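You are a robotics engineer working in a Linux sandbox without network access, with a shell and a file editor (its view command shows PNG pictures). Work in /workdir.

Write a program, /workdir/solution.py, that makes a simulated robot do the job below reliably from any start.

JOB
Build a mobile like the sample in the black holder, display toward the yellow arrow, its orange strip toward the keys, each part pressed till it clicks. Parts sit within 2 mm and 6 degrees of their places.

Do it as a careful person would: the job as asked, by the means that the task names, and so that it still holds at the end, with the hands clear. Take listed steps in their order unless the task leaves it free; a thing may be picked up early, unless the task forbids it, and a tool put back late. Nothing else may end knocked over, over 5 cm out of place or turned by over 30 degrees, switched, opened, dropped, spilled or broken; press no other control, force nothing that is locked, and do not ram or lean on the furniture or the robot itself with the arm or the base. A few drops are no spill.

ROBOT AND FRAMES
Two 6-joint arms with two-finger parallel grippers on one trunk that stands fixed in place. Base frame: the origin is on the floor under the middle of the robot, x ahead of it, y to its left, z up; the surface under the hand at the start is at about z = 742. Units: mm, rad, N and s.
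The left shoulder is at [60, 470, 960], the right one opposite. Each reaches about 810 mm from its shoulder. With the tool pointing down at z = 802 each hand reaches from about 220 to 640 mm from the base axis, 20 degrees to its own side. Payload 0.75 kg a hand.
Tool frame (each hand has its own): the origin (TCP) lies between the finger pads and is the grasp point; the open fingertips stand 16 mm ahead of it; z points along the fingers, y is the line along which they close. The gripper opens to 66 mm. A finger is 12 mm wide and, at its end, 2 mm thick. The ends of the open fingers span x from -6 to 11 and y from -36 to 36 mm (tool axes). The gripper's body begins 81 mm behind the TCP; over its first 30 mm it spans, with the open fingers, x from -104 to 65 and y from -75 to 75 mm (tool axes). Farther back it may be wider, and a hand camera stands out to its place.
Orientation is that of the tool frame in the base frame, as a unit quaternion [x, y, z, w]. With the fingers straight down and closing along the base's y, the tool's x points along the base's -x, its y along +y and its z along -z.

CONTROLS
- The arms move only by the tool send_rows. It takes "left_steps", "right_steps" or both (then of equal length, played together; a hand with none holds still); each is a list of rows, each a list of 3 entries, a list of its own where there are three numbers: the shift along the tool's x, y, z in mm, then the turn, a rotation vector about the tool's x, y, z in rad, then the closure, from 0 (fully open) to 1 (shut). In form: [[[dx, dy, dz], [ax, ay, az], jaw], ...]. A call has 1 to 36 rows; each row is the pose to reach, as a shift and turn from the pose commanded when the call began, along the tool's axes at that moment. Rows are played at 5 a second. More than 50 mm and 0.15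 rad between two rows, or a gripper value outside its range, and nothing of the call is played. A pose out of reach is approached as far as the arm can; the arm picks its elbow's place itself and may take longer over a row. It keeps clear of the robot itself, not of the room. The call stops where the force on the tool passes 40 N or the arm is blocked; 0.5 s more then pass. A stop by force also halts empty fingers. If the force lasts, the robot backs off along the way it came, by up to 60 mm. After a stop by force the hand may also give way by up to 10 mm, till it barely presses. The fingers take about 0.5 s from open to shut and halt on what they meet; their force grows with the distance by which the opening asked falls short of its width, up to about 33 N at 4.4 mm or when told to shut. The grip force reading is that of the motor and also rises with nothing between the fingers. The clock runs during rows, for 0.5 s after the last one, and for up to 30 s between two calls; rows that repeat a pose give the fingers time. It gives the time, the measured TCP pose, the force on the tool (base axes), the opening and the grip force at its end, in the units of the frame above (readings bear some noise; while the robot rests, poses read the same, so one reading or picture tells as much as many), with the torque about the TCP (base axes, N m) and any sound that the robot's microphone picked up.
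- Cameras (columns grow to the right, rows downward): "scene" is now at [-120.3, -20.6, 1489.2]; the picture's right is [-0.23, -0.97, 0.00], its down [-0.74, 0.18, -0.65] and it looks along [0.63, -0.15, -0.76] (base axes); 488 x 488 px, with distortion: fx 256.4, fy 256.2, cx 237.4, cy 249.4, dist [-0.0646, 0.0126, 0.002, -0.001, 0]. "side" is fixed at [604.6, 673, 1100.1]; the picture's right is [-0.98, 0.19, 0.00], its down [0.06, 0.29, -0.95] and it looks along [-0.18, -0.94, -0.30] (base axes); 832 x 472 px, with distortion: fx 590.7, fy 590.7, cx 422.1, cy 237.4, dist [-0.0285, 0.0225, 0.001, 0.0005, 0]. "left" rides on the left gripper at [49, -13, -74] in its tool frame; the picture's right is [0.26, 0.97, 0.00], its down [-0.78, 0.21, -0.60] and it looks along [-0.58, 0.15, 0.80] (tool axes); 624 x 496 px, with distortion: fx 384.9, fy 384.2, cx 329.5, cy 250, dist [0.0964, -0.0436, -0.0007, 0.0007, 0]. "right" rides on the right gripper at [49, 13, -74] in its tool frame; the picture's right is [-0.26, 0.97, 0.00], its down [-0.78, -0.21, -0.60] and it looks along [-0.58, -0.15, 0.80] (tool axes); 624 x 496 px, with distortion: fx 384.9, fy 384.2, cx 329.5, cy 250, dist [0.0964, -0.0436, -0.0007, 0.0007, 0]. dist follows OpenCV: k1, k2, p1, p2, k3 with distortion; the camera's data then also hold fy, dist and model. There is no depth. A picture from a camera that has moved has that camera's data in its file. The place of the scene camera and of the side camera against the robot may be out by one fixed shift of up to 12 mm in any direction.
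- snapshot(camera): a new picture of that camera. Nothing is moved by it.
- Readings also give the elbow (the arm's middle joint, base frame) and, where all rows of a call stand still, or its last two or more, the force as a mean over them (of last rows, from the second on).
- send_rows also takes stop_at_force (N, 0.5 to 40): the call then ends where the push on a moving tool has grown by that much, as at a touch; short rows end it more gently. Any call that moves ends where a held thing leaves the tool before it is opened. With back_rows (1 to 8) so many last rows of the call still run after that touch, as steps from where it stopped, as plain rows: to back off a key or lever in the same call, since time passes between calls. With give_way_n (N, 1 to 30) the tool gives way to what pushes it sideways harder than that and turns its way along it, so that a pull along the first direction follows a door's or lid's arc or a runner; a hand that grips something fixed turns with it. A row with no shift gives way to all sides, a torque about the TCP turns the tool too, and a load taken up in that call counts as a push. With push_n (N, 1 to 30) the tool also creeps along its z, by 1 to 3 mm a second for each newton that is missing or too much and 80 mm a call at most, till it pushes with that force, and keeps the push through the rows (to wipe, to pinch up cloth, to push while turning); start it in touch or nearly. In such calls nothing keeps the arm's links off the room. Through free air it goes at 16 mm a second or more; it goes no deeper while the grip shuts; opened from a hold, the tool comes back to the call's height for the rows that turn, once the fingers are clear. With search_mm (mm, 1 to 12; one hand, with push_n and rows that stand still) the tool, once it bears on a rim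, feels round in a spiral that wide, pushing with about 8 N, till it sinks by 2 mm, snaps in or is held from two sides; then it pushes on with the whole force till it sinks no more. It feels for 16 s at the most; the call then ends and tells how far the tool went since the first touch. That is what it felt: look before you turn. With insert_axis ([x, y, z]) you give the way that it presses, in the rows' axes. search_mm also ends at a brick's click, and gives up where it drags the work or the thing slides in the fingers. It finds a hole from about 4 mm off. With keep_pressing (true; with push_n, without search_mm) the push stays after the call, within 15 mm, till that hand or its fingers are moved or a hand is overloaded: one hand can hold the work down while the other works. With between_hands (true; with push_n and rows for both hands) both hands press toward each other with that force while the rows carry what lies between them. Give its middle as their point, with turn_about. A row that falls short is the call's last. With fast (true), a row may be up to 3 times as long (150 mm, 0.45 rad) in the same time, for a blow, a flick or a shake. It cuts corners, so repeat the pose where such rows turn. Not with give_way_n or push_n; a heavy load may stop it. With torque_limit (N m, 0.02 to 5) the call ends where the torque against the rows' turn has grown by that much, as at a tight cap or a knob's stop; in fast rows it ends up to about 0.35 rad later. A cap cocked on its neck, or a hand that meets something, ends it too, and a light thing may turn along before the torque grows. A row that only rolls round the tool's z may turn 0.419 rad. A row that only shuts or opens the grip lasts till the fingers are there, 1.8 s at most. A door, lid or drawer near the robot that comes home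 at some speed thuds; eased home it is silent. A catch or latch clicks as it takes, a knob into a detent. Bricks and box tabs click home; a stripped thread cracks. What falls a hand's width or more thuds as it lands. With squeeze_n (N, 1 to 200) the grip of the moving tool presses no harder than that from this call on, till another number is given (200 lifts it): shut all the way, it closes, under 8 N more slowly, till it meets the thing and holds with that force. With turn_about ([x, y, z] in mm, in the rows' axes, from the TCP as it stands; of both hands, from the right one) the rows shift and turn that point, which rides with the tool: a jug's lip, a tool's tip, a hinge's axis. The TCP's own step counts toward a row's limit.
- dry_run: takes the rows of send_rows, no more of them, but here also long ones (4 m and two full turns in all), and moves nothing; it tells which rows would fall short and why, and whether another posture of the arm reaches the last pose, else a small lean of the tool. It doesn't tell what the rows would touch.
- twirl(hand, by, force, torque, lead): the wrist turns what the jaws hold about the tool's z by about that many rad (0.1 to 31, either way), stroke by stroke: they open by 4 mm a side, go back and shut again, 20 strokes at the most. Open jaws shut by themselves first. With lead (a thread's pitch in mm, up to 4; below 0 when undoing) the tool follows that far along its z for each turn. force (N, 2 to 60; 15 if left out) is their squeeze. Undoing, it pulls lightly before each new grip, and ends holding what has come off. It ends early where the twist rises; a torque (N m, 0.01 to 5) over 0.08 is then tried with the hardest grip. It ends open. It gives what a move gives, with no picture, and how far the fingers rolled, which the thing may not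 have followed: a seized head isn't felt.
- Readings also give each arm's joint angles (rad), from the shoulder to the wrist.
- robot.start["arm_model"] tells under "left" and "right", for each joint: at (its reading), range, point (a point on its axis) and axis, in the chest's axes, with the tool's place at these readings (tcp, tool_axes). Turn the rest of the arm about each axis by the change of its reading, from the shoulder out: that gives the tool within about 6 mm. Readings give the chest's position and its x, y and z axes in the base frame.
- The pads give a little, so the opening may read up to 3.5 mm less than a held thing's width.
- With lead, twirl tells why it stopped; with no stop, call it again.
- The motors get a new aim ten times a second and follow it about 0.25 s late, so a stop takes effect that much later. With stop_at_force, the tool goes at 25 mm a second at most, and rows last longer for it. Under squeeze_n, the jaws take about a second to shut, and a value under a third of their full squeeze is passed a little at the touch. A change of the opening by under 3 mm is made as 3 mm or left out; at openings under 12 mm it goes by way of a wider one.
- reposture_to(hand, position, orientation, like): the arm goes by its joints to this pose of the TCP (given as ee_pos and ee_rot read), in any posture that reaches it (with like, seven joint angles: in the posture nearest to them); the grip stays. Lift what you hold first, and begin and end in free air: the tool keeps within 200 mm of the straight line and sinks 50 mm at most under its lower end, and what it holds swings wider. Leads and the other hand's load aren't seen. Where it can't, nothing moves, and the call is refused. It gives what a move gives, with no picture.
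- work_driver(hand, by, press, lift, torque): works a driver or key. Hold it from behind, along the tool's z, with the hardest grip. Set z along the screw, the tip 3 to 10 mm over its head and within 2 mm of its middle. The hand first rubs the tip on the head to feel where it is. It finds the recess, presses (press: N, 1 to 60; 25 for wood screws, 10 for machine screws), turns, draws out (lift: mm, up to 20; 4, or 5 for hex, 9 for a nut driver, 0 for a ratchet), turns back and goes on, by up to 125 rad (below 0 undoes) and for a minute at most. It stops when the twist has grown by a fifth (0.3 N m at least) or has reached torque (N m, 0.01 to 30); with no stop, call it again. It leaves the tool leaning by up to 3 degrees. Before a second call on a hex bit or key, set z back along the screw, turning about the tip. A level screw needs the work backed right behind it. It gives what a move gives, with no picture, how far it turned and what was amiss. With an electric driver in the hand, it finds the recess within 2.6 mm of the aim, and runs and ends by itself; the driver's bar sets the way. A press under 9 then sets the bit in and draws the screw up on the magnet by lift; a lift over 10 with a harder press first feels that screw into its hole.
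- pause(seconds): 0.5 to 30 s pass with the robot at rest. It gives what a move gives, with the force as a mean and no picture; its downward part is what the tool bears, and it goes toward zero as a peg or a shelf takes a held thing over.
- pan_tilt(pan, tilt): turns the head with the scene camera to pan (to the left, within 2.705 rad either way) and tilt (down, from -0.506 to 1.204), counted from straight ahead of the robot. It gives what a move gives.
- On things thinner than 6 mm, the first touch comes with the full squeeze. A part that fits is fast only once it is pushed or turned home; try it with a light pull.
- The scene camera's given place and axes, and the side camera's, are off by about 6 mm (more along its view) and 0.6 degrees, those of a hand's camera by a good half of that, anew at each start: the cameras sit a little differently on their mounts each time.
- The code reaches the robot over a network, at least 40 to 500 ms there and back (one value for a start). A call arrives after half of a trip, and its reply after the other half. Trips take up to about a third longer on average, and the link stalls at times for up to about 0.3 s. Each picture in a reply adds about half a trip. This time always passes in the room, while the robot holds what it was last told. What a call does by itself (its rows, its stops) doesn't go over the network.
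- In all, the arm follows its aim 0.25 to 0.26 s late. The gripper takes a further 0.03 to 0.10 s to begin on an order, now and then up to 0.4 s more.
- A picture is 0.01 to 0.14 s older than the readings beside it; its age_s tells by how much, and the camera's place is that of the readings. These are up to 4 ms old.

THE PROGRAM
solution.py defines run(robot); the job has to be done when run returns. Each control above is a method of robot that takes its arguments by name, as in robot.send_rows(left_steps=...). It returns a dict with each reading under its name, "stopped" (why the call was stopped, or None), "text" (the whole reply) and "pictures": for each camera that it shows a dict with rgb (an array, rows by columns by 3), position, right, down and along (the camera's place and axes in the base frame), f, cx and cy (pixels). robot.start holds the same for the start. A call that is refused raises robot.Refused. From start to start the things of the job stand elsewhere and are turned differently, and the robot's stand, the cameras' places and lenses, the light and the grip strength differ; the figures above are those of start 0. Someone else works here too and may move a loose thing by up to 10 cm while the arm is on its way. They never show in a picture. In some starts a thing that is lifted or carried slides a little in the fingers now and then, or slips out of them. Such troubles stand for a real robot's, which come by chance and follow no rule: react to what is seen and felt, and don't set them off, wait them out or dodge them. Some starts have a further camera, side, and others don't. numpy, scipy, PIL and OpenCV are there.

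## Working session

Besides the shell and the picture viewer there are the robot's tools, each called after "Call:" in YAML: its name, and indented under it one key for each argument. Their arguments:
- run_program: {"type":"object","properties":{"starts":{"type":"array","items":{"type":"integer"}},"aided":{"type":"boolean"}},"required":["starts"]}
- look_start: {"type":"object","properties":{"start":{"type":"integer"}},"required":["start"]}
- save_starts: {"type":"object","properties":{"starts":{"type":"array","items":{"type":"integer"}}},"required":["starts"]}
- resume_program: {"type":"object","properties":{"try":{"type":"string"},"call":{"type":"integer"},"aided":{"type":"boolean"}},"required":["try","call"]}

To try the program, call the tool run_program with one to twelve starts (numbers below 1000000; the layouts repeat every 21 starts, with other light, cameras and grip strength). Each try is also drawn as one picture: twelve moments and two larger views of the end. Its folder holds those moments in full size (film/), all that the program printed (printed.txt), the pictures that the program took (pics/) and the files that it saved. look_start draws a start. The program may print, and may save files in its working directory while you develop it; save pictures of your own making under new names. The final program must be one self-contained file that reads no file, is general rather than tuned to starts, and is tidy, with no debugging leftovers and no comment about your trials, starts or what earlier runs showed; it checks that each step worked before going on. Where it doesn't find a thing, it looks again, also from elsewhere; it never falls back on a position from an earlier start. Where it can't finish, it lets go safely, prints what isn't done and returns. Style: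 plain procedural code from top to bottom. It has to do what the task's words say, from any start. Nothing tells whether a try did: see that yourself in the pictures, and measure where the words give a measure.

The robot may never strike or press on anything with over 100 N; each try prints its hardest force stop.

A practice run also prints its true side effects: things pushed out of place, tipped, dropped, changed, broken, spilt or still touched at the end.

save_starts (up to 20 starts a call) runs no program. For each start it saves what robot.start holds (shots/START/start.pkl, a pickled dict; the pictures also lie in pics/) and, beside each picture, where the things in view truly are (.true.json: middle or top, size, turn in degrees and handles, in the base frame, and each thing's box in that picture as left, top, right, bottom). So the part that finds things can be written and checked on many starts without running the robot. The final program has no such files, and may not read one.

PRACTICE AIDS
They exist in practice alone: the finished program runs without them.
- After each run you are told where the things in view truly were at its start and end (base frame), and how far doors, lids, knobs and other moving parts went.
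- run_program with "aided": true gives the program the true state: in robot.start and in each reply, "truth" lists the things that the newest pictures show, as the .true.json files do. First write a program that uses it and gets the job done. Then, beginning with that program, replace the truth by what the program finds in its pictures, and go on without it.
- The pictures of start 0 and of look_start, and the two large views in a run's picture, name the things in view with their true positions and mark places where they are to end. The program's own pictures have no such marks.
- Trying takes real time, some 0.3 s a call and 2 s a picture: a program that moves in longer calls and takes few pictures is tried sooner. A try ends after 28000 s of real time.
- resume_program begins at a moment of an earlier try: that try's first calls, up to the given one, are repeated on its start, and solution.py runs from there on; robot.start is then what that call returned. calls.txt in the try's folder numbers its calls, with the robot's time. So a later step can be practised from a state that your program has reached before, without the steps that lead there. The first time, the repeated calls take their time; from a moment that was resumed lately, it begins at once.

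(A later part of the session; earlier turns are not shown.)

```bash
cd /workdir; cat src/a_base.py src/b_models.py
```

```text
"""Build a mobile in its holder: body, display, keycaps and cover, each pressed till it clicks.

Poses are 4x4 matrices in mm. The arms' readings are off by fixed joint offsets, so every picture
of a part also goes into a running calibration of the arm that took it.
"""
import base64
import zlib
from types import SimpleNamespace as Record

import cv2
import numpy as np
from scipy import fft
from scipy.spatial.transform import Rotation

# ---------------------------------------------------------------- geometry

X, Y, Z = np.eye(3)


def frame(shift=(0, 0, 0), turn=(0, 0, 0)):
    """Pose (or stack of poses) from a shift and a rotation vector."""
    shift, turn = np.broadcast_arrays(np.array(shift, float), np.array(turn, float))
    pose = np.zeros(shift.shape[:-1] + (4, 4))
    pose[..., :3, :3] = Rotation.from_rotvec(turn.copy()).as_matrix()
    pose[..., :3, 3] = shift
    pose[..., 3, 3] = 1
    return pose


def step_of(pose):
    """The six numbers that frame() turns into this pose."""
    return np.concatenate([pose[..., :3, 3], Rotation.from_matrix(pose[..., :3, :3]).as_rotvec()], -1)


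def step_between(start, end):
    return step_of(np.linalg.inv(start) @ end)


def raised(pose, height):
    return frame(Z * height) @ pose


def moved(pose, points):
    return np.asarray(points, float) @ pose[:3, :3].T + pose[:3, 3]


def lattice(low, high, counts):
    """Points that fill a box evenly."""
    return np.stack(np.meshgrid(*map(np.linspace, low, high, counts)), -1).reshape(-1, 3)


def yaw_of(pose):
    return np.arctan2(pose[1, 0], pose[0, 0])


def distance(one, other):
    return np.linalg.norm(one[:3, 3] - other[:3, 3])


# ---------------------------------------------------------------- the robot

SHOULDER = {"left": (60, 470, 960), "right": (60, -470, 960)}
UPPER_ARM, FOREARM, HAND = 305.85, 300.0, 199.75
JOINTS = ((Z, 0), (Y, 0), (Y, UPPER_ARM), (X, FOREARM), (Y, 0), (X, 0))
FLANGE = frame((HAND, 0, 0), Y * np.pi / 2)
OPEN, EMPTY = 66.0, 2.5
TIP = np.array([3.3, 0, 16])
FINGER_HULLS = (
    [(-2.5, 0, 16), (9, 0, 16), (9, 1, 16), (-2.5, 1, 16), (-15, 0, -55), (-15, 25, -55), (23, 4, -40), (22, 23, -38)],
    [(29, 5, -47), (29, 27, -47), (33, 5, -56), (33, 27, -56), (25, 30, -68), (25, 5, -68), (-15, 2, -55),
     (-15, 30, -55)],
)


def forward(hand, joints):
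    """Tool pose (or stack of poses) at these joint angles."""
    pose = frame(SHOULDER[hand])
    for index, (axis, length) in enumerate(JOINTS):
        pose = pose @ frame(X * length, joints[..., index, None] * axis)
    return pose @ FLANGE


def inverse(hand, pose):
    """Joint angles for a tool pose, elbow up; out of reach the elbow comes out straight."""
    wrist = pose[:3, 3] - HAND * pose[:3, 2] - SHOULDER[hand]
    bend = np.arccos(np.clip((wrist @ wrist - UPPER_ARM ** 2 - FOREARM ** 2) / (2 * UPPER_ARM * FOREARM), -1, 1))
    waist = np.arctan2(wrist[1], wrist[0])
    lift = (-np.arctan2(wrist[2], np.hypot(wrist[0], wrist[1]))
            - np.arctan2(FOREARM * np.sin(bend), UPPER_ARM + FOREARM * np.cos(bend)))
    rest = (frame(turn=Z * waist) @ frame(turn=Y * (lift + bend))).T @ pose @ np.linalg.inv(FLANGE)
    return np.array([waist, lift, bend, np.arctan2(rest[1, 0], -rest[2, 0]),
                     np.arccos(np.clip(rest[0, 0], -1, 1)), np.arctan2(rest[0, 1], rest[0, 2])])


def read_pose(reading, hand):
    return frame(reading[hand + "_ee_pos"], Rotation.from_quat(reading[hand + "_ee_rot"]).as_rotvec())


def camera_pose(picture):
    axes = np.array([picture["right"], picture["down"], picture["along"]], float).T
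    return frame(picture["position"], Rotation.from_matrix(axes).as_rotvec())


def new_arm(start, hand):
    """State of one arm. Its errors: six joint offsets, then the camera's shift and turn on its mount."""
    pose = read_pose(start, hand)
    return Record(hand=hand, errors=np.zeros(12), mount=np.linalg.inv(pose) @ camera_pose(start["pictures"][hand]),
                  command=pose, calls=0, joints=inverse(hand, pose), posture=list(start[hand + "_joint angles"]),
                  width=start[hand + "_width"], jaw=0.0, load=None)


def true_mount(arm):
    return arm.mount @ frame(arm.errors[6:9], arm.errors[9:])


def true_tool(arm, joints):
    return forward(arm.hand, joints + arm.errors[:6])


def true_camera(view):
    return true_tool(view.arm, view.joints) @ true_mount(view.arm)


# ---------------------------------------------------------------- the things

MAT_Z = 742.0
MAT, PLATE, BOARD, METAL, BLACK = (50, 125, 135), (55, 60, 68), (60, 115, 75), (200, 205, 210), (30, 32, 36)
ORANGE, YELLOW, RED, SCREEN, GREY = (225, 115, 40), (235, 210, 35), (190, 90, 100), (140, 165, 150), (125, 125, 125)
BOARD_Z = 7.4
CAP_SIZE = np.array([15.0, 11.4, 6.6])
KEYPAD = ("call", None, "end", "1", "2", "3", "4", "5", "6", "7", "8", "9", "*", "0", "#")
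KEY_PLACES = {key: (16.6 * (index % 3 - 1), -13.0 * (index // 3), 8.0) for index, key in enumerate(KEYPAD) if key}

# The keys' legends in the keypad's order: ink in four shades, 42 by 31 dots at three to the mm, bottom row first.
LEGEND_INK = """
eNrtXIF26yoMQ8r///NrwBhDSRFb1273Neds7W01CGALyyY3pZ0LPA6e1+23veMRfhMVefv68UVvs17ExZU+17uv2+rwXAhbjNvL+Ule8Pzqi1TW/fYx
j/Mj3N6aKQDdwuNE3b5j/snvUnmH87uw7ix/QiZr4UD97Pwk3CWbVWWDPP85Rx5HsNTzFpDWbZ63NSDZIc/vkH3ghsjfzds8x5EdyN7jEmlDLn7F8gq7
99vEj4vkc1bX6WO5r/GOQl7MToHiLGwXIn9qrJiwuj7T/kOLmdcOhdpgjnY6PTuii3uc81H2abSPI93YotG9nsaBiNCemMxiMhJGmlfIvCc70l8zkpW/
K2JA0pFuhsbHpe0ZktUKT1qqczDtPd6nt10RvEAezp9womQjRfOsgkRDZtpvDflaHPAGGNaouWaKjlVXuWx52aU/jrHtR4sL6W6Rvs2KryN8rddxaHgG
ksXGj2LtxDpmf9RcH8EcTB/k/wcJiygFpDG3hDQWpnKLg4c/NmNt7JCRxlKvDxUtUHzAYCtWnG1dr2dFvStecfrddchI7iEpUTb7yV3Zme6MXaslTHLN
Fm5phLLo7qwpckxK9uMP8gKGSvaCK58orRQ0OHM1OhIFeQpwPtpcLE5GhvW9j9A8BNu8zrvGV+cV8ua24i40IqBgS1B6hy/lchNm3c6XY4cWJvR6c23Q
GKKyN8aKd6Ej9FgRv0ZAq534zoYkLubKQCiSYmDFlX02Ulw4J4L8WnkcurQhjUJgL0iz6XNlWOkwIydbuPsmaaK+MU+/H/uAiqeWHdpSiGNC2z4w3sJR
7rNbOnbTXmi2pRImnlxZx/Oppc1Oddp9EnHizMLu7Yx7/KkZsWIhSWZFuKEuLbnKHZkV+W+wYgKepaB/Raw49fzvmecLkJC2LbNTMVD1+AEa0pNdhSML
jfDwEpz3XoK+2zsLsAqyZRjbiKypAZnYObEzWA7tak2lMqlBe6R9lRVORdb+RyTS0Ls32pCWS29IMsjMXruWADTVFB5iFhCSyg0ZXMU4qNlShmpWV5df
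FbmSJUNGWv+/UTn3/QLhd/5BKbz8UVbcixXXG5IaKyY5VsRXYkVBc2FXyFUkCuNZzXW2TRsSJVSsJDJL53ubRjEuZR+Iv4y0pXBkPiFxFyfnNtlizCDI
bTqDMKYpfGJqx2w1nxItXiHZTCvBixndgKEEN/J2mbilxX8CScljZZvfQPah2utp8T44xEWs2MZkWVr2UXbHijE3hfTqQHFTQi9ZMY5dyddxnWOB9btO
G7olg2t9VHXmgj+78zRTJO4aqsi2kpZXBAaka+1cEM86+7C8IuY8X03PjkCkgGyzZKq8HpPI6A7pM28Hf0ryM9fQUzln4eFvJ+SM4WCpR7CNqMp8KGQj
WN2ewt7OZYJrBmuzsDT5KhIgRZRS3UhW0AlvziuWfE5IKpacN7qb+jOxot7FZh3jbcgfKX7Ou5/N3BSJ6cT13fvZIMB3xnmjhfkyO2aqQ2yefVmmkKEf
rhwrgv6HxYQrN48lFHYZyNqQH7G9yNc+jck2orYWMD+TSRf9c0jciAHgs6qWw/WGvKLIYMvzin9WQR9bCnqtJpTKXVOElHPpSi1SR2LMgJZUGdllIzmL
Ki2xaNL04HXvhNdcsq0P3wdqpCcAEarAMWKpMx+RREw0jmI3IGGl6GnOH1m6s4a3rrctjg9JjmC/XUmKcTUp7UVSZURi0NCSWm1Zb8llzOVE6kaJ8YnV
Fry12uJPogQZE/75N/OK+oaprJAsoCEbiPn5+pwivDixjgPdY5+bvQqC0kJAE6WmPdGprlZzsBQkag7Orakd5Bzr2pVFMQtEXJU70pN7fuaknfjJnBmM
LijoQ6npx/k+5F2GW0h9N5Rr0BIng1IOUFLQus3/FQH9nlPcn8P2n+vrm51gPeXhEwgJ42K36llmUUxToojmVNIxlUonco5v1awVrcn1Xp8PBxy4SJvc
j150cOr5htfyI+4OK9ZAEdg7r8hfdjJnM8lIqvapZpYp64oQNq4FOlShpoUPw2E3HYlnBURfQvKtvT8NGUJRqKt5rE1JSTF2on8dDA5pjO/afPfM6a8L
G+0haA4PuPC+KL+poK+elXnpE3+inG6pMSG26P5iFa6M/9/ARffj87erG5WQ48PH15tBOAxJKXu0OE5e83GlTrCqim4MaXPuuUwjTJ59vkZSQMLPZ9gr
lKju8YTaw6NCmxs3GmYST577bQ8Rug8P9S9a7V78+g82piuN
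"""
LEGENDS = dict(zip(KEY_PLACES, np.frombuffer(zlib.decompress(base64.b64decode(LEGEND_INK)), np.uint8)
                   .reshape(-1, 31, 42).astype(np.float32)))


def rounded(x, y, width, length, radius=0.0):
    """Corners of a rounded rectangle, anticlockwise."""
    return [(x + side * (width / 2 - radius) + radius * np.cos(angle),
             y + end * (length / 2 - radius) + radius * np.sin(angle))
            for quarter, (side, end) in enumerate(((1, 1), (-1, 1), (-1, -1), (1, -1)))
            for angle in np.linspace(quarter, quarter + 1, 9) * np.pi / 2]


def outline(corners, z, inside, outside, spacing=2.0, wall=0.0):
    """Samples along a closed outline, a row each: point, tangent, colour step inward, wall.

    wall is the height of a side below the outline that has the inside's colour.
    """
    corners = np.array(list(corners) + [corners[0]], float)
    way = np.r_[0, np.cumsum(np.linalg.norm(np.diff(corners, axis=0), axis=1))]
    count = int(way[-1] / spacing)
    stops = (np.arange(count) + 0.5) * way[-1] / count
    here, ahead = (np.c_[np.interp(stops + lead, way, corners[:, 0]), np.interp(stops + lead, way, corners[:, 1]),
                         np.full(count, z)] for lead in (0, 0.01))
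    colour = np.subtract(inside, outside)
    return np.c_[here, (ahead - here) * 100, np.tile(np.r_[colour / np.linalg.norm(colour), wall], (count, 1))]


EDGES = {
    "holder": np.vstack([outline(rounded(0, 0, 91, 171, 6), 8, PLATE, MAT, 3.5, wall=8),
                         outline([(-11, 72.8), (11, 72.8), (0, 84)], 8.3, YELLOW, PLATE, 1)]),
    "body": np.vstack([outline(rounded(0, 16.5, 24, 4.4, 0.8), BOARD_Z + 0.3, ORANGE, BOARD),
                       outline(rounded(0, 61, 16, 5.3, 1), BOARD_Z, YELLOW, BOARD, 1.5),
                       outline(rounded(0, 0, 6.6, 4.7, 1.5), 14, BLACK, METAL)]
                      + [outline(rounded(x, y, 6.3, 6.3, 3.15), BOARD_Z, METAL, BOARD)
                         for x, y, _ in KEY_PLACES.values()]),
    "display": np.vstack([outline(rounded(0, 2.25, 41.5, 31.5, 1.2), 4, SCREEN, BLACK, 1.5),
                          outline(rounded(0, -17.2, 24.7, 4.5, 0.8), 4, ORANGE, GREY, 1)]),
    "cover": np.vstack([outline(rounded(0, 0, 58, 132, 6), 5, RED, GREY, 3),
                        outline(rounded(0, -26.1, 51.3, 66.7), 5, GREY, RED, 3),
                        outline(rounded(0, 35.95, 40.8, 31), 5, GREY, RED)]),
}
SIZES = {"holder": (91, 171, 8), "body": (58, 132, BOARD_Z), "display": (46, 40, 4), "cover": (58, 132, 5),
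         "cap": CAP_SIZE}
LEAST_SHARE = {"holder": 0.85, "body": 0.85, "display": 0.85, "cover": 0.72}
REST_HEIGHT = 11.0
SEATS = {"body": (0, 0, 14), "display": (0, 34, BOARD_Z), **KEY_PLACES, "cover": (0, 0, BOARD_Z)}
PROUD = {"body": 0.0, "display": 1.0, "cap": 1.2, "cover": 1.0}
SEATED_SCREEN = EDGES["display"] + np.r_[SEATS["display"], np.zeros(7)]
MAT_FRONT, MAT_SIDE, MAT_THICKNESS = -194.0, 400.0, 2.0


def finger_edges(arm):
    """The open fingers' outline in the tool's frame, as the hand's camera sees it."""
    rows = []
    for side in (-1, 1):
        beside_camera = side * arm.mount[1, 3] > 0
        corners = np.array([(16.0, 9, -13.7), (8.6, 0, 16.3), (-2.3, 0, 16.8), (-4.9, 0, -13.2)] if beside_camera
                           else [(15.9, 9, -14.3), (8.7, 0, 15.7), (-1.6, 0, 15.6), (-7.8, 0, -14.4)])
        corners = ((corners + Y * arm.width / 2) * (1, side, 1))[::side]
        for start, end in zip(corners, corners[1:]):
            rest = np.r_[(end - start) / np.linalg.norm(end - start), -0.3, -0.68, -0.68, 0]
            rows += [np.r_[start + share * (end - start), rest] for share in np.linspace(0.1, 0.9, 16)]
    return np.array(rows)
```

```bash
cd /workdir; cat src/c_vision.py src/d_map.py
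```

```text
# ---------------------------------------------------------------- pictures

PATCH_SCALE = 2.0


def new_view(arm, picture):
    """A hand camera's picture with the arm's joint angles and a mask of what the fingers leave free."""
    view = Record(arm=arm, rgb=cv2.GaussianBlur(picture["rgb"].astype(np.float32), (0, 0), 0.6),
                  joints=inverse(arm.hand, camera_pose(picture) @ np.linalg.inv(arm.mount)),
                  focus=np.array([picture["f"], picture.get("fy", picture["f"])]),
                  centre=np.array([picture["cx"], picture["cy"]]), lens=picture.get("dist", np.zeros(5)))
    view.free = np.zeros(view.rgb.shape[:2], np.uint8)
    view.free[5:-5, 5:-5] = 1
    for side in (-1, 1):
        for hull in FINGER_HULLS:
            mask_out(view, (np.array(hull) + Y * arm.width / 2) * (1, side, 1))
    view.free = cv2.erode(view.free, np.ones((5, 5), np.uint8))
    return view


def mask_out(view, corners):
    """Take what lies between these corners, given in the tool's frame, out of the picture's free part."""
    pixels = project(view, moved(np.linalg.inv(true_mount(view.arm)), corners))
    cv2.fillConvexPoly(view.free, cv2.convexHull(pixels.astype(np.int32)), 0)


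def without_glare(view):
    """The view as it serves for the display, in which lamps mirror and wash out the edges."""
    glare = cv2.dilate((view.rgb.min(2) > 200).astype(np.uint8), np.ones((5, 5)))
    return Record(**{**vars(view), "free": view.free * (1 - glare)})


def project(view, points):
    """Pixels of points given in the camera's frame."""
    flat = points[..., :2] / np.maximum(points[..., 2:], 1)
    x, y = flat[..., 0], flat[..., 1]
    k1, k2, p1, p2, k3 = view.lens
    r2 = np.minimum(x * x + y * y, 1.5)
    radial = 1 + r2 * (k1 + r2 * (k2 + r2 * k3))
    bent = np.stack([x * (radial + 2 * p1 * y + 2 * p2 * x) + p2 * r2,
                     y * (radial + 2 * p2 * x + 2 * p1 * y) + p1 * r2], -1)
    return bent * view.focus + view.centre


def sample(image, pixels):
    return cv2.remap(image, pixels.astype(np.float32), None, cv2.INTER_LINEAR)


def in_sight(view, points):
    """Which points, given in the camera's frame, fall on a free part of the picture."""
    ahead = points[:, 2] > 0.6 * np.linalg.norm(points, axis=1)
    return ahead & (sample(view.free, project(view, points)[None])[0] > 0)


def along_rays(view, points, level):
    """Where the camera's rays through these points are at this height."""
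    eye = true_camera(view)[:3, 3]
    return eye + (points - eye) * (level - eye[2]) / (points[..., 2:] - eye[2])


def plane_grid(size, scale):
    x, y = np.meshgrid(*[(np.arange(count) - (count - 1) / 2) / scale for count in size])
    return np.dstack([x, y, 0 * x])


def flat_picture(view, plane, size, scale):
    """The plane as seen from above, x along the columns and y along the rows, and its mask."""
    pixels = project(view, moved(np.linalg.inv(true_camera(view)) @ plane, plane_grid(size, scale)))
    return sample(view.rgb, pixels), sample(view.free, pixels) > 0


def pixel_slopes(view, pose, points, normals):
    """Pixels of the points, and how they move along the normals with the six steps of the pose."""
    pixels = project(view, moved(pose, points))
    nudges = np.array([1e-2] * 3 + [1e-4] * 3)
    slopes = [((project(view, moved(pose @ frame(nudge[:3], nudge[3:]), points)) - pixels) * normals).sum(1)
              for nudge in np.diag(nudges)]
    return pixels, np.array(slopes).T / nudges


def find_steps(view, pixels, along, colours, span):
    """Where the colour step lies across each edge sample, within span pixels, and whether it is clear."""
    inward = along[:, ::-1] * (1, -1)
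    offsets = np.arange(-span - 1, span + 2)
    lines = pixels[:, None] + offsets[:, None] * inward[:, None]
    profile = sum(sample(view.rgb, lines + aside * along[:, None]) for aside in (-1, 0, 1)) / 3
    rise = np.gradient((profile * colours[:, None]).sum(2), axis=1)
    crests = rise * (rise >= np.roll(rise, 1, 1)) * (rise >= np.roll(rise, -1, 1))
    best = 1 + np.argmax((crests * np.exp(-0.5 * (offsets / span) ** 2))[:, 1:-1], axis=1)
    before, peak, after = (rise[np.arange(len(best)), best + side] for side in (-1, 0, 1))
    clear = crests[np.arange(len(best)), best] > 4
    shift = offsets[best] + 0.5 * (after - before) / np.maximum(2 * peak - before - after, 1e-3)
    return pixels + (shift * clear)[:, None] * inward, inward, clear


def fit_edges(view, edges, guess, play, reaches=(4, 2, 1, 1), masked=True):
    """Fit a model to the picture's edges, starting from a pose in the camera's frame.

    play is how far each of the pose's six steps may differ from the guess. Bright areas look a little
    too wide, which is fitted along. The result holds the pose, the share of the visible edges that
    agree, the share of all that do, and the evidence as linear equations.
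    """
    pose, bloom = guess, 0.0
    for reach in reaches:
        used = in_sight(view, moved(pose, edges[:, :3])) if masked else np.ones(len(edges), bool)
        if used.sum() < 20:
            return None
        points, tangents, colours, walls = np.split(edges[used], (3, 6, 9), axis=1)
        facing = ((np.linalg.inv(pose)[:3, 3] - points) * np.cross(tangents, Z)).sum(1) > 0
        points = points - walls * facing[:, None] * Z
        pixels = project(view, moved(pose, points))
        along = project(view, moved(pose, points + 0.1 * tangents)) - pixels
        span = max(3, int(reach * view.focus[0] / np.linalg.norm(pose[:3, 3])))
        target, inward, clear = find_steps(view, pixels, along / np.linalg.norm(along, axis=1)[:, None], colours, span)
        brighter = np.sign(colours.sum(1))
        for tolerance in np.geomspace(span / 2, span / 5, 4):
            pixels, slopes = pixel_slopes(view, pose, points, inward)
            miss = ((target - pixels) * inward).sum(1) - bloom * brighter
            weight = clear / np.hypot(1, (miss / tolerance) ** 2)
            evidence = np.vstack([np.c_[brighter, slopes, miss] * weight[:, None], np.r_[2, np.zeros(6), -2 * bloom]])
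            expected = np.c_[np.zeros(6), np.eye(6), step_between(pose, guess)] / np.array(play)[:, None]
            system = np.vstack([evidence, expected])
            step = np.linalg.lstsq(system[:, :7], system[:, 7], rcond=None)[0]
            fitted, pose, bloom = pose, pose @ frame(step[1:4], step[4:]), bloom + step[0]
    agree = clear & (abs(miss) < 1.0)
    return Record(pose=fitted, evidence=np.linalg.qr(evidence, mode="r")[1:7, 1:], share=agree.mean(),
                  used=used, agree=agree,  # dev
                  seen=agree.sum() / len(edges))


def search_edges(view, edges, centre, size, scale=0.4):
    """Likeliest pose of a model that lies level somewhere in a square about the centre."""
    count = cv2.getOptimalDFTSize(int(size * scale))
    rgb, free = flat_picture(view, frame(centre + Z * np.median(edges[:, 2])), (3 * count, 3 * count), 3 * scale)
    free = cv2.erode(cv2.resize(free.astype(np.float32), (count, count), interpolation=cv2.INTER_AREA), None) > 0.9
    rgb = cv2.GaussianBlur(cv2.resize(rgb, (count, count), interpolation=cv2.INTER_AREA), (0, 0), 0.6).transpose(2, 0, 1)
    slope = np.gradient(rgb, axis=2) + 1j * np.gradient(rgb, axis=1)
    spectrum = fft.fft2((slope * free / (np.linalg.norm(slope, axis=0) + 8)).astype(np.complex64))
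    best_score, best_pose = -1, None
    for yaw in np.radians(np.arange(0, 360, 6)):
        places = (edges[:, 0] + 1j * edges[:, 1]) * np.exp(1j * yaw) * scale
        inward = (edges[:, 3] + 1j * edges[:, 4]) * np.exp(1j * yaw) * 1j
        pattern = np.zeros((3, count, count), np.complex64)
        np.add.at(pattern, (slice(None), np.round(places.imag).astype(int), np.round(places.real).astype(int)),
                  inward * edges[:, 6:9].T)
        scores = fft.ifft2((spectrum * fft.fft2(pattern).conj()).sum(0)).real
        row, column = np.unravel_index(scores.argmax(), scores.shape)
        if scores[row, column] > best_score:
            best_score = scores[row, column]
            best_pose = frame(centre + np.r_[(np.array([column, row]) - (count - 1) / 2) / scale, 0], Z * yaw)
    return best_pose


def disc(width):
    return cv2.getStructuringElement(cv2.MORPH_ELLIPSE, (width, width))


def patches(marked, plane):
    """Pose, x along the longer side, and sides of each patch in a mask of the plane; specks and gaps don't count."""
    marked = cv2.morphologyEx(marked.astype(np.uint8), cv2.MORPH_CLOSE, disc(7))
    count, labels, boxes, _ = cv2.connectedComponentsWithStats(cv2.morphologyEx(marked, cv2.MORPH_OPEN, disc(9)))
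    found = []
    for label in range(1, count):
        corner, (left, top, width, height) = boxes[label, :2], boxes[label, :4]
        middle, sides, angle = cv2.minAreaRect(np.argwhere(labels[top:top + height, left:left + width].T == label))
        shift = (corner + middle - (np.array(marked.shape[::-1]) - 1) / 2) / PATCH_SCALE
        turn = np.radians(angle + 90 * (sides[1] > sides[0]))
        found.append((plane @ frame(np.r_[shift, 0], Z * turn), np.sort(sides) / PATCH_SCALE))
    return found


def cap_spots(view, mat_z, known, count=1100):
    """Poses on the mat where something the size of a keycap stands out from it and from the known things' corners."""
    camera = true_camera(view)
    plane = frame(np.r_[camera[:2, 3] + 130 * camera[:2, 2], mat_z + 6])
    rgb, free = flat_picture(view, plane, (count, count), PATCH_SCALE)
    ground = cv2.resize(cv2.medianBlur(rgb[::2, ::2].astype(np.uint8), 45), (count, count))
    change = np.log((rgb + 8) / (ground + 9.0))
    free = free.astype(np.uint8)
    for corners in known:
        shadow = moved(np.linalg.inv(plane), along_rays(view, corners, mat_z + 6))[:, :2] * PATCH_SCALE + count / 2
        cv2.fillConvexPoly(free, cv2.convexHull(shadow.astype(np.int32)), 0)
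    marked = cv2.erode(free, disc(5)) & ((change[..., 0] > 0.3) | (change[..., 1] - change[..., 2] > 0.18))
    spots = [(pose @ frame(-6 * Z), sides) for pose, sides in patches(marked, plane)]
    return [pose for pose, sides in spots for offset in [camera[:3, 3] - pose[:3, 3]]
            if 40 < sides.prod() < 420 and sides[1] < 25 and np.hypot(*offset[:2]) < offset[2]
            and in_sight(view, moved(np.linalg.inv(camera) @ pose, lattice((-9, -8, 6), (9, 8, 6), (3, 3, 1)))).all()]


def changes(before, after, plane, size):
    """Poses of the patches in which two pictures from the same place show a rectangle of the plane differently."""
    counts = np.multiply(size, PATCH_SCALE).astype(int)
    (old, old_free), (new, new_free) = (flat_picture(view, plane, counts, PATCH_SCALE) for view in (before, after))
    old, new = np.log(old + 20), np.log(new + 20)
    new -= np.median(new - old, axis=(0, 1))
    change = np.maximum(new - cv2.dilate(old, disc(5)), cv2.erode(old, disc(5)) - new).max(2)
    change = np.maximum(change, np.maximum(old - cv2.dilate(new, disc(5)), cv2.erode(new, disc(5)) - old).max(2))
    found = patches((change > 0.12) & old_free & new_free, plane)
    return [pose for pose, sides in sorted(found, key=lambda patch: abs(patch[1] - CAP_SIZE[1::-1]).sum())]


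def unit_pattern(patches):
    """Patches as rows without smooth shading and of length one, so that their products are correlations."""
    y, x = np.indices(patches.shape[-2:]).reshape(2, -1)
    shading = np.linalg.qr(np.c_[x ** 0, x, y, x * x, x * y, y * y])[0].astype(np.float32)
    rows = patches.reshape(patches.shape[:-2] + (-1,))
    rows = rows - rows @ shading @ shading.T
    return rows / np.sqrt(np.einsum("...i,...i", rows, rows) + 1e-3)[..., None]


def vertex(scores, best):
    """How far the true peak of a row of scores lies from its best entry."""
    if not 0 < best < len(scores) - 1:
        return 0.0
    before, peak, after = scores[best - 1:best + 2]
    return 0.5 * (after - before) / max(2 * peak - before - after, 1e-6)


def match_legends(view, guess, keys, turns, reach, stride=1):
    """For each key, how well its legend fits a cap about this pose, and the pose that fits best."""
    margin = round(3 * reach)
    top = np.linalg.inv(true_camera(view)) @ guess @ frame(Z * CAP_SIZE[2])
    grid = plane_grid((42 + 2 * margin, 31 + 2 * margin), 3)
    points = np.concatenate([moved(top @ turned, grid) for turned in frame(turn=np.outer(turns, Z))])
    greys = sample(view.rgb, project(view, points)).mean(2).reshape(len(turns), *grid.shape[:2])
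    windows = np.lib.stride_tricks.sliding_window_view(greys, (31, 42), (1, 2))[:, ::stride, ::stride, ::stride, ::stride]
    softness = np.hypot(0.4 * stride, 2.2 * np.linalg.norm(top[:3, 3]) / view.focus[0])
    legends = np.array([cv2.GaussianBlur(LEGENDS[key], (0, 0), softness)[::stride, ::stride]
                        * (1 if key in ("call", "end") else -1) for key in keys])
    found = []
    for key, scores in zip(keys, np.moveaxis(unit_pattern(windows) @ unit_pattern(legends).T, -1, 0)):
        turn, row, column = np.unravel_index(scores.argmax(), scores.shape)
        shift = np.array([column + vertex(scores[turn, row], column), row + vertex(scores[turn, :, column], row)])
        angle = np.interp(turn + vertex(scores.max(axis=(1, 2)), turn), range(len(turns)), turns)
        pose = guess @ frame(turn=Z * turns[turn]) @ frame(np.r_[(shift * stride - margin) / 3, 0],
                                                            Z * (angle - turns[turn]))
        found.append(Record(key=key, score=float(scores.max()), pose=pose))
    return sorted(found, key=lambda match: -match.score)


def fit_cap(view, guess, key):
    return match_legends(view, guess, [key], np.linspace(-0.1, 0.1, 7), 1.3)[0]


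def seek_cap(view, guess, key):
    """The best match for this key within some millimetres and degrees of the guess."""
    return fit_cap(view, match_legends(view, guess, [key], np.linspace(-0.3, 0.3, 7), 4, 2)[0].pose, key)


def read_cap(view, spot):
    """The best match for a cap that lies face up at this spot."""
    rough = match_legends(view, frame(spot), list(KEY_PLACES), np.radians(np.arange(0, 360, 8)), 4, 2)
    return max((seek_cap(view, match.pose @ frame(turn=Z * turn), match.key) for match in rough[:4] for turn in (0, np.pi)),
               key=lambda match: match.score)


def convinces(view, match, least):
    """Whether a match scores this much and clearly beats the other keys and every key turned round."""
    return match.score > least and all(
        rival.score < match.score - 0.025 for turn in (0, np.pi)
        for rival in match_legends(view, match.pose @ frame(turn=Z * turn), list(KEY_PLACES), (-0.05, 0, 0.05), 2.3)
        if turn or rival.key != match.key)


# ---------------------------------------------------------------- map and calibration

PIXEL_NOISE = {"holder": 1.8, "body": 0.4, "display": 0.7, "cover": 0.7, "cap": 0.4, "fingers": 0.8}
ERROR_SPREAD = np.array([0.06] * 6 + [5.0] * 3 + [0.008] * 3)


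def new_place(job, pose, height, play=(100, 100, 0.15, 1)):
    """A spot where a thing lies level at this height above the mat, or with no height as high and tilted as the pose.

    Its x, y, z and yaw are refined by the calibration, which expects them to be right within the play.
    """
    guess = np.r_[pose[:2, 3], pose[2, 3] - job.mat_z if height is None else height, yaw_of(pose)]
    place = Record(index=len(job.places), numbers=guess + (0, 0, job.mat_z, 0), guess=guess, height=height,
                   play=np.array(play, float), tilt=np.eye(4))
    if height is None:
        place.play[2], place.tilt = 10, np.linalg.inv(pose_of(place)) @ pose
    job.places.append(place)
    return place


def pose_of(place):
    return frame(place.numbers[:3], Z * place.numbers[3]) @ place.tilt


def seat_of(job, part):
    base = job.holder if part.kind == "body" else job.parts["body"]
    return pose_of(base.place) @ frame(SEATS[part.name])


def new_sighting(view, fit, kind, place):
    """Six weighted equations for the pose in which a picture shows a place (or, with none, the fingers)."""
    ray = np.linalg.inv(fit.pose)[:3, 3]
    noise = np.diag([0.08 + 0.0006 * np.linalg.norm(ray)] * 3 + [0.005, 0.005, 0.002])
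    noise = np.c_[noise, np.r_[0.004 * ray, 0, 0, 0]]
    equations = fit.evidence / PIXEL_NOISE[kind]
    spread = equations[:, :6] @ noise
    equations = np.linalg.solve(np.linalg.cholesky(np.eye(6) + spread @ spread.T), equations)
    return Record(arm=view.arm, joints=view.joints, pose=fit.pose, equations=equations, place=place, misfit=0.0)


def misfits(arm, sightings, errors, numbers):
    tools = forward(arm.hand, np.array([one.joints for one in sightings]) + errors[:6])
    things = frame(numbers[:, :3], numbers[:, 3:] * Z)
    things = np.array([things[one.place.index] @ one.place.tilt if one.place else tool
                       for one, tool in zip(sightings, tools)])
    cameras = tools @ arm.mount @ frame(errors[6:9], errors[9:])
    steps = step_between(cameras @ np.array([one.pose for one in sightings]), things)
    equations = np.array([one.equations for one in sightings])
    return (equations[..., :6] @ steps[..., None])[..., 0] - equations[..., 6]


def calibrate(job, rounds=3):
    """Adjust the arms' errors, the mat's height and all places to all sightings so far."""
    arms = list(job.arms.values())
    first_place = 12 * len(arms) + 1
    total = first_place + 4 * len(job.places)
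    spread = np.concatenate([ERROR_SPREAD] * len(arms) + [[1.5]] + [place.play for place in job.places])
    for _ in range(rounds):
        numbers = np.array([place.numbers for place in job.places] + [np.zeros(4)])
        off = np.concatenate([arm.errors for arm in arms] + [[job.mat_z - MAT_Z]]
                             + [place.numbers - place.guess - (0, 0, job.mat_z, 0) for place in job.places])
        expected = np.c_[np.eye(total), off]
        expected[first_place + 2::4, first_place - 1] = -1
        blocks = [expected / spread[:, None]]
        for order, arm in enumerate(arms):
            sightings = [one for one in job.sightings if one.arm is arm]
            if not sightings:
                continue
            now = misfits(arm, sightings, arm.errors, numbers)
            slopes = np.stack([misfits(arm, sightings, arm.errors + nudge[:12], numbers + nudge[12:]) - now
                               for nudge in np.eye(16) * 1e-5], -1) / 1e-5
            for one, miss, slope in zip(sightings, now, slopes):
                one.misfit = np.linalg.norm(miss)
                block = np.zeros((6, total + 1))
                block[:, 12 * order:12 * order + 12], block[:, -1] = slope[:, :12], miss
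                if one.place:
                    block[:, first_place + 4 * one.place.index + np.arange(4)] = slope[:, 12:]
                blocks.append(block / np.hypot(1, one.misfit / 4))
        system = np.vstack(blocks)
        normal = system.T @ system
        step = -np.linalg.solve(normal[:-1, :-1], normal[:-1, -1])
        for order, arm in enumerate(arms):
            arm.errors = arm.errors + step[12 * order:12 * order + 12]
        job.mat_z += step[first_place - 1]
        for place, change in zip(job.places, step[first_place:].reshape(-1, 4)):
            place.numbers = place.numbers + change
```

```bash
cd /workdir; cat src/e_motion.py
```

```text
# ---------------------------------------------------------------- room to move

JOINT_RANGE = np.array([(-2.5, 2.5), (-1.75, 0.9), (0.25, 2.6), (-1.5, 1.5), (0.3, 2.1), (-2.92, 2.92)])
HOVER = 35.0
GRIPPER_POINTS = np.vstack([lattice((-18, -76, -100), (24, 76, -70), (2, 11, 2)),  # finger rail
                            lattice((-115, -24, -135), (-25, 24, -90), (6, 3, 2)),  # bracket
                            lattice((36, -28, -100), (65, 28, -66), (2, 4, 2)),  # camera
                            lattice((-40, -40, -215), (40, 40, -140), (3, 3, 3))])  # wrist
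FINGER_POINTS = np.array([(x, y, z) for z, low, high, thick in ((16, -2.5, 9.2, 2.5), (12, -3, 10, 4), (8, -4, 11, 6),
                                                                (0, -5, 13, 9), (-20, -12, 20, 16), (-50, -22, 33, 27))
                          for x in (low, (low + high) / 2, high) for y in (0, thick)])


def box(pose, low, high):
    return np.linalg.inv(pose @ frame(np.add(low, high) / 2)), np.subtract(high, low) / 2


def part_boxes(part):
    """The room a part takes, with the body's fixed key and the holder's brackets."""
    pose, (width, length, height) = pose_of(part.place), SIZES[part.kind]
    boxes = [box(pose, (-width / 2, -length / 2, 0), (width / 2, length / 2, height))]
    if part.kind == "body":
        boxes += [box(pose, (-7.5, -5.7, 0), (7.5, 5.7, 14))]
    if part.kind == "holder":
        boxes += [box(pose, (x, y, 0), (x + 22, y + 25, 22)) for x in (-34.5, 12.5) for y in (-72, 47)]
    return boxes


def furniture(job):
    """Boxes for the robot's deck and, once the holder is known, for the sample's stand, the wall and the cartons."""
    boxes = [box(np.eye(4), (-400, -700, 775), (187, 700, 840))]
    if job.holder.place:
        holder = pose_of(job.holder.place)
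        slope = holder @ frame((0, 150, 0), X * np.radians(52))
        boxes += [box(slope, (-48, 0, -90), (48, 178, 3)), box(slope, (-30, 28, 0), (30, 170, 18)),
                  box(holder, (-900, 345, 0), (900, 900, 900)), box(holder, (415, 200, 0), (900, 345, 170))]
    return boxes


def obstacles(job, without=None):
    """Boxes for what lies on the mat."""
    boxes = [one for part in [job.holder, *job.parts.values()] if part.place and part is not without
             for one in part_boxes(part)]
    if job.rest and not (without and without.place is job.rest):
        boxes += [box(pose_of(job.rest), (-40, -15, -REST_HEIGHT), (40, 15, 0))]
    return boxes


def gaps(points, boxes):
    """Each point's distance from the nearest box; below 0 inside one."""
    poses, halves = np.array([one[0] for one in boxes]), np.array([one[1] for one in boxes])
    beyond = abs(points @ poses[:, :3, :3].transpose(0, 2, 1) + poses[:, None, :3, 3]) - halves[:, None]
    return (np.linalg.norm(beyond.clip(0), axis=2) + beyond.max(2).clip(None, 0)).min(0)


def gap(points, boxes):
    return gaps(np.atleast_2d(points), boxes).min()


def hand_points(tool, width):
    fingers = FINGER_POINTS + Y * width / 2
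    return moved(tool, np.vstack([GRIPPER_POINTS, fingers, fingers * (1, -1, 1)]))


def part_points(part, pose, low=0.0, high=1.0):
    """Points all over a part, at two shares of its height."""
    return moved(pose, lattice((-0.5, -0.5, low), (0.5, 0.5, high), (5, 9, 2)) * SIZES[part.kind])


def tool_pose(point, heading, lean, held=TIP):
    """Tool pose that puts its point held at the given point, camera side toward the heading.

    With lean above 0 the fingers point toward the heading, and the camera looks more from above.
    """
    return frame(point, Z * heading) @ frame(turn=Y * -lean) @ frame(turn=X * np.pi) @ frame(-np.asarray(held))


def joints_for(arm, tool):
    """The joint readings at which the tool truly has this pose."""
    return inverse(arm.hand, tool) - arm.errors[:6]


def within_range(joints):
    return ((joints > JOINT_RANGE[:, 0]) & (joints < JOINT_RANGE[:, 1])).all()


def tool_now(arm):
    return true_tool(arm, arm.joints)


def hovering(tool):
    """Where the tool waits above this pose. With its camera side low it draws back too, to keep the spot in view."""
    back = HOVER * max(0.0, -tool[2, 0])
    return raised(tool, HOVER - back) @ frame(-Z * back)


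# ---------------------------------------------------------------- motion

FRICTION = np.array([3.5, 10, 10, 2.5, 1.5, 5.5]) / 1000
COMPLIANCE = np.array([4.0, 4.0, 3.8, 12, 9, 12]) * 1e-6
SLIDING_STRAIN = 0.0135
FINE_JOINTS = [1, 3, 4, 5]


class Trouble(Exception):
    """A step did not work out; the text says which."""


def sag(joints):
    """How far the joints come to rest below their command under the arm's weight."""
    upper, fore = np.cos(joints[1]), np.cos(joints[1] + joints[2])
    return np.array([0, 16 + 23 * upper - 11 * fore, 23 * fore - 12, 0, 0, 0]) / 1000


def strain(arm):
    """How far the command of shoulder and elbow lies below where they have got to, as an angle at the shoulder."""
    return (inverse(arm.hand, arm.command) + sag(arm.joints) - arm.joints)[1:3] @ (1, 0.4)


def listen(job, reply):
    """Count the catches that were heard to take and to let go."""
    sounds = reply["text"].partition("heard:")[2]
    job.clicks, job.pops = job.clicks + sounds.count("snap"), job.pops + sounds.count("pop")
    if "pop" in sounds:
        job.popped_at = min((tool_now(arm) @ frame(TIP) for arm in job.arms.values()), key=lambda tip: tip[2, 3])


def take_reading(job, reply):
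    for arm in job.arms.values():
        arm.joints, arm.width = inverse(arm.hand, read_pose(reply, arm.hand)), reply[arm.hand + "_width"]
        arm.posture = list(reply[arm.hand + "_joint angles"])
    listen(job, reply)


def lose_load(job, arm):
    """Note where the held part was lost. Over its seat, it has most likely fallen into it."""
    part, pose, arm.load = arm.load.part, tool_now(arm) @ arm.load.pose, None
    job.lost_at[part.name], seat = frame(np.r_[pose[:2, 3], job.mat_z], Z * yaw_of(pose)), seat_of(job, part)
    if np.hypot(*step_between(seat, pose)[:2]) < 5:
        part.place, part.presses = new_place(job, raised(seat, PROUD[part.kind]), None), 0
    raise Trouble(f"the {part.name} slipped out of the fingers")


def anchor(job, arm):
    """Give the arm an absolute command, so that later rows count from a known pose; over many calls it drifts."""
    arm.command, arm.calls = forward(arm.hand, arm.joints - sag(arm.joints)), 0
    turn = Rotation.from_matrix(arm.command[:3, :3]).as_quat()
    try:
        take_reading(job, job.robot.reposture_to(hand=arm.hand, position=arm.command[:3, 3].tolist(),
                                                 orientation=turn.tolist(), like=arm.posture))
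    except job.robot.Refused:
        arm.command = forward(arm.hand, arm.joints)


def play(job, arm, waypoints, pace=40.0, rest=0):
    """Command the joints through these waypoints, at most pace mm a row, and hold the last for rest rows."""
    poses, joints = [], inverse(arm.hand, arm.command)
    for waypoint in waypoints:
        for count in range(1, 200):
            leg = forward(arm.hand, np.linspace(joints, waypoint, count + 1))
            shifts, turns = np.linalg.norm(step_between(leg[:-1], leg[1:]).reshape(-1, 2, 3), axis=2).max(0)
            if shifts < pace and turns < 0.14:
                break
        poses.extend(leg[1:])
        joints = waypoint
    poses += poses[-1:] * rest
    for chunk in np.array_split(np.array(poses), (len(poses) + 19) // 20):
        rows = [[step[:3].tolist(), step[3:].tolist(), arm.jaw] for step in step_between(arm.command, chunk)]
        reply = job.robot.send_rows(**{arm.hand + "_steps": rows})
        take_reading(job, reply)
        arm.command, arm.calls = chunk[-1], arm.calls + 1
        job.robot.note("state", (arm.hand, tool_now(arm), arm.joints, inverse(arm.hand, arm.command), arm.load and arm.load.pose))  # dev
        if reply["stopped"] or "out of reach" in reply["text"]:
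            anchor(job, arm)
        if arm.load and arm.width < EMPTY:
            lose_load(job, arm)
        if reply["stopped"]:
            raise Trouble(f"the {arm.hand} arm was stopped: {reply['stopped']}")


def drive(job, arm, waypoints, **options):
    """Go through these joint readings, allowing for sag and friction; the slack is taken up first."""
    commands = []
    for before, joints in zip([arm.joints, *waypoints], waypoints):
        way = np.clip((joints - before) / 0.002, -1, 1)
        commands += [stop - sag(stop) + way * FRICTION for stop in ([joints] if commands else [before, joints])]
    play(job, arm, commands, **options)


def travel(job, arm, goal, **options):
    """Go to these joint readings, lifting the arm at the shoulder wherever it would pass too low."""
    tall, low = furniture(job)[:3], obstacles(job) or furniture(job)

    def room(joints):
        tool = true_tool(arm, joints)
        points = hand_points(tool, OPEN)
        if arm.load:
            points = np.vstack([points, part_points(arm.load.part, tool @ arm.load.pose)])
        return min(points[:, 2].min() - job.mat_z - 8, gap(points, tall) - 8, gap(points, low))

    span = abs(goal - arm.joints) / (0.06, 0.06, 0.1, 0.13, 0.13, 0.13)
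    path = np.linspace(arm.joints, goal, int(span.max()) + 2)
    wanted = np.interp(range(len(path)), [0, 0.9, len(path) - 1.9, len(path) - 1], [-99, 22, 22, -99])
    lifts = np.array([next((lift for lift in np.arange(0, 0.6, 0.015) if room(joints - lift * np.eye(6)[1]) > least), 0.6)
                      for joints, least in zip(path, wanted)])
    stops = np.arange(len(path))
    path[:, 1] -= (lifts - 0.05 * abs(stops - stops[:, None])).max(1)
    drive(job, arm, [*path, goal], **options)


def move_to(job, arm, tool, rest=1):
    """Go a short way, slowly and straight, to this true tool pose."""
    drive(job, arm, [joints_for(arm, tool)], pace=12, rest=rest)


def withdraw(job, arm):
    """Rise from the work; empty fingers open once they are clear of it."""
    start = tool_now(arm)
    if not arm.load:
        move_to(job, arm, raised(start, 14), rest=0)
        arm.jaw = 0.0
    move_to(job, arm, raised(start, HOVER), rest=2)


def set_opening(job, arm, width):
    """Move the fingers, with the strain off the shoulder so that the hand stays where it is."""
    arm.jaw = float(np.clip(1 - width / OPEN, 0, 1))
    play(job, arm, [inverse(arm.hand, arm.command) - np.eye(6)[1] * (strain(arm) - 0.002)], rest=3)


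def point_slopes(arm, point):
    """How a point of the tool (3 rows) and the tool's yaw (1 row) change with each joint."""
    tools = true_tool(arm, arm.joints + np.vstack([np.zeros(6), 1e-5 * np.eye(6)])) @ frame(point)
    turns = Rotation.from_matrix(tools[1:, :3, :3] @ tools[0, :3, :3].T).as_rotvec()
    return np.vstack([(tools[1:, :3, 3] - tools[0, :3, 3]).T, turns[:, 2]]) / 1e-5


def miss_of(arm, tool, point):
    """The shift and yaw that would bring a point of the tool to where this pose has it."""
    now = tool_now(arm)
    return np.r_[moved(tool, point) - moved(now, point), yaw_of(tool @ np.linalg.inv(now))]


def fine_step(arm, point, change):
    """Joint steps for a small shift and yaw. Waist and elbow stick too much for them and are left out."""
    step = np.zeros(6)
    step[FINE_JOINTS] = np.linalg.solve(point_slopes(arm, point)[:, FINE_JOINTS], change)
    return step


def lower(job, arm, tool, point, tolerance):
    """Lower a point of the tool the last millimetres to where this pose has it, or till the hand bears on something.

    The shoulder never turns back, as it would jump. Gives what is still missing.
    """
    touch, low = max(strain(arm), SLIDING_STRAIN) + 0.011, False
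    for _ in range(12):
        miss = miss_of(arm, tool, point)
        low = miss[2] > (-1.0 if low else -0.5)
        if strain(arm) > touch or (low and np.hypot(*miss[:2]) < tolerance and abs(miss[3]) < 0.015):
            break
        miss[2] = 0 if low else max(miss[2], -5)
        step = fine_step(arm, point, miss * (0.8, 0.8, 0.7, 1))
        step[1] = min(0, 0.002 - strain(arm)) if low else max(step[1], 0) + max(SLIDING_STRAIN - 0.002 - strain(arm), 0)
        play(job, arm, [inverse(arm.hand, arm.command) + step], rest=1)
    return miss_of(arm, tool, point)


def push(job, arm, point, forces):
    """Bear down with a point of the tool that is in touch, through these forces (N), a row each."""
    torques = -point_slopes(arm, point)[2]
    slack = np.clip(torques / 100, -1, 1) * FRICTION * (1, 0.7, 0.3, 1, 1, 1)
    play(job, arm, [arm.joints - sag(arm.joints) + slack + COMPLIANCE * torques * force for force in forces], rest=1)


def slide(job, arm, tool, point, tolerance):
    """Slide a point of the tool that bears on something to where this pose has it."""
    for _ in range(6):
        miss = miss_of(arm, tool, point) * (1, 1, 0, 1)
        if np.hypot(*miss[:2]) < tolerance and abs(miss[3]) < 0.012:
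            break
        play(job, arm, [inverse(arm.hand, arm.command) + fine_step(arm, point, miss)], rest=1)


def park(job, arm):
    side = np.sign(SHOULDER[arm.hand][1])
    goal = joints_for(arm, tool_pose((330, 400 * side, 990), np.pi, 0))
    if abs(goal - arm.joints).max() > 0.1:
        travel(job, arm, goal)


def go_to(job, arm, joints):
    """Bring this arm to rest at these joint readings, with the other one out of its way."""
    for other in job.arms.values():
        if other is not arm:
            park(job, other)
    if not arm.load:
        arm.jaw = 0.0
        if arm.calls > 50:
            anchor(job, arm)
    travel(job, arm, joints, rest=2)
```

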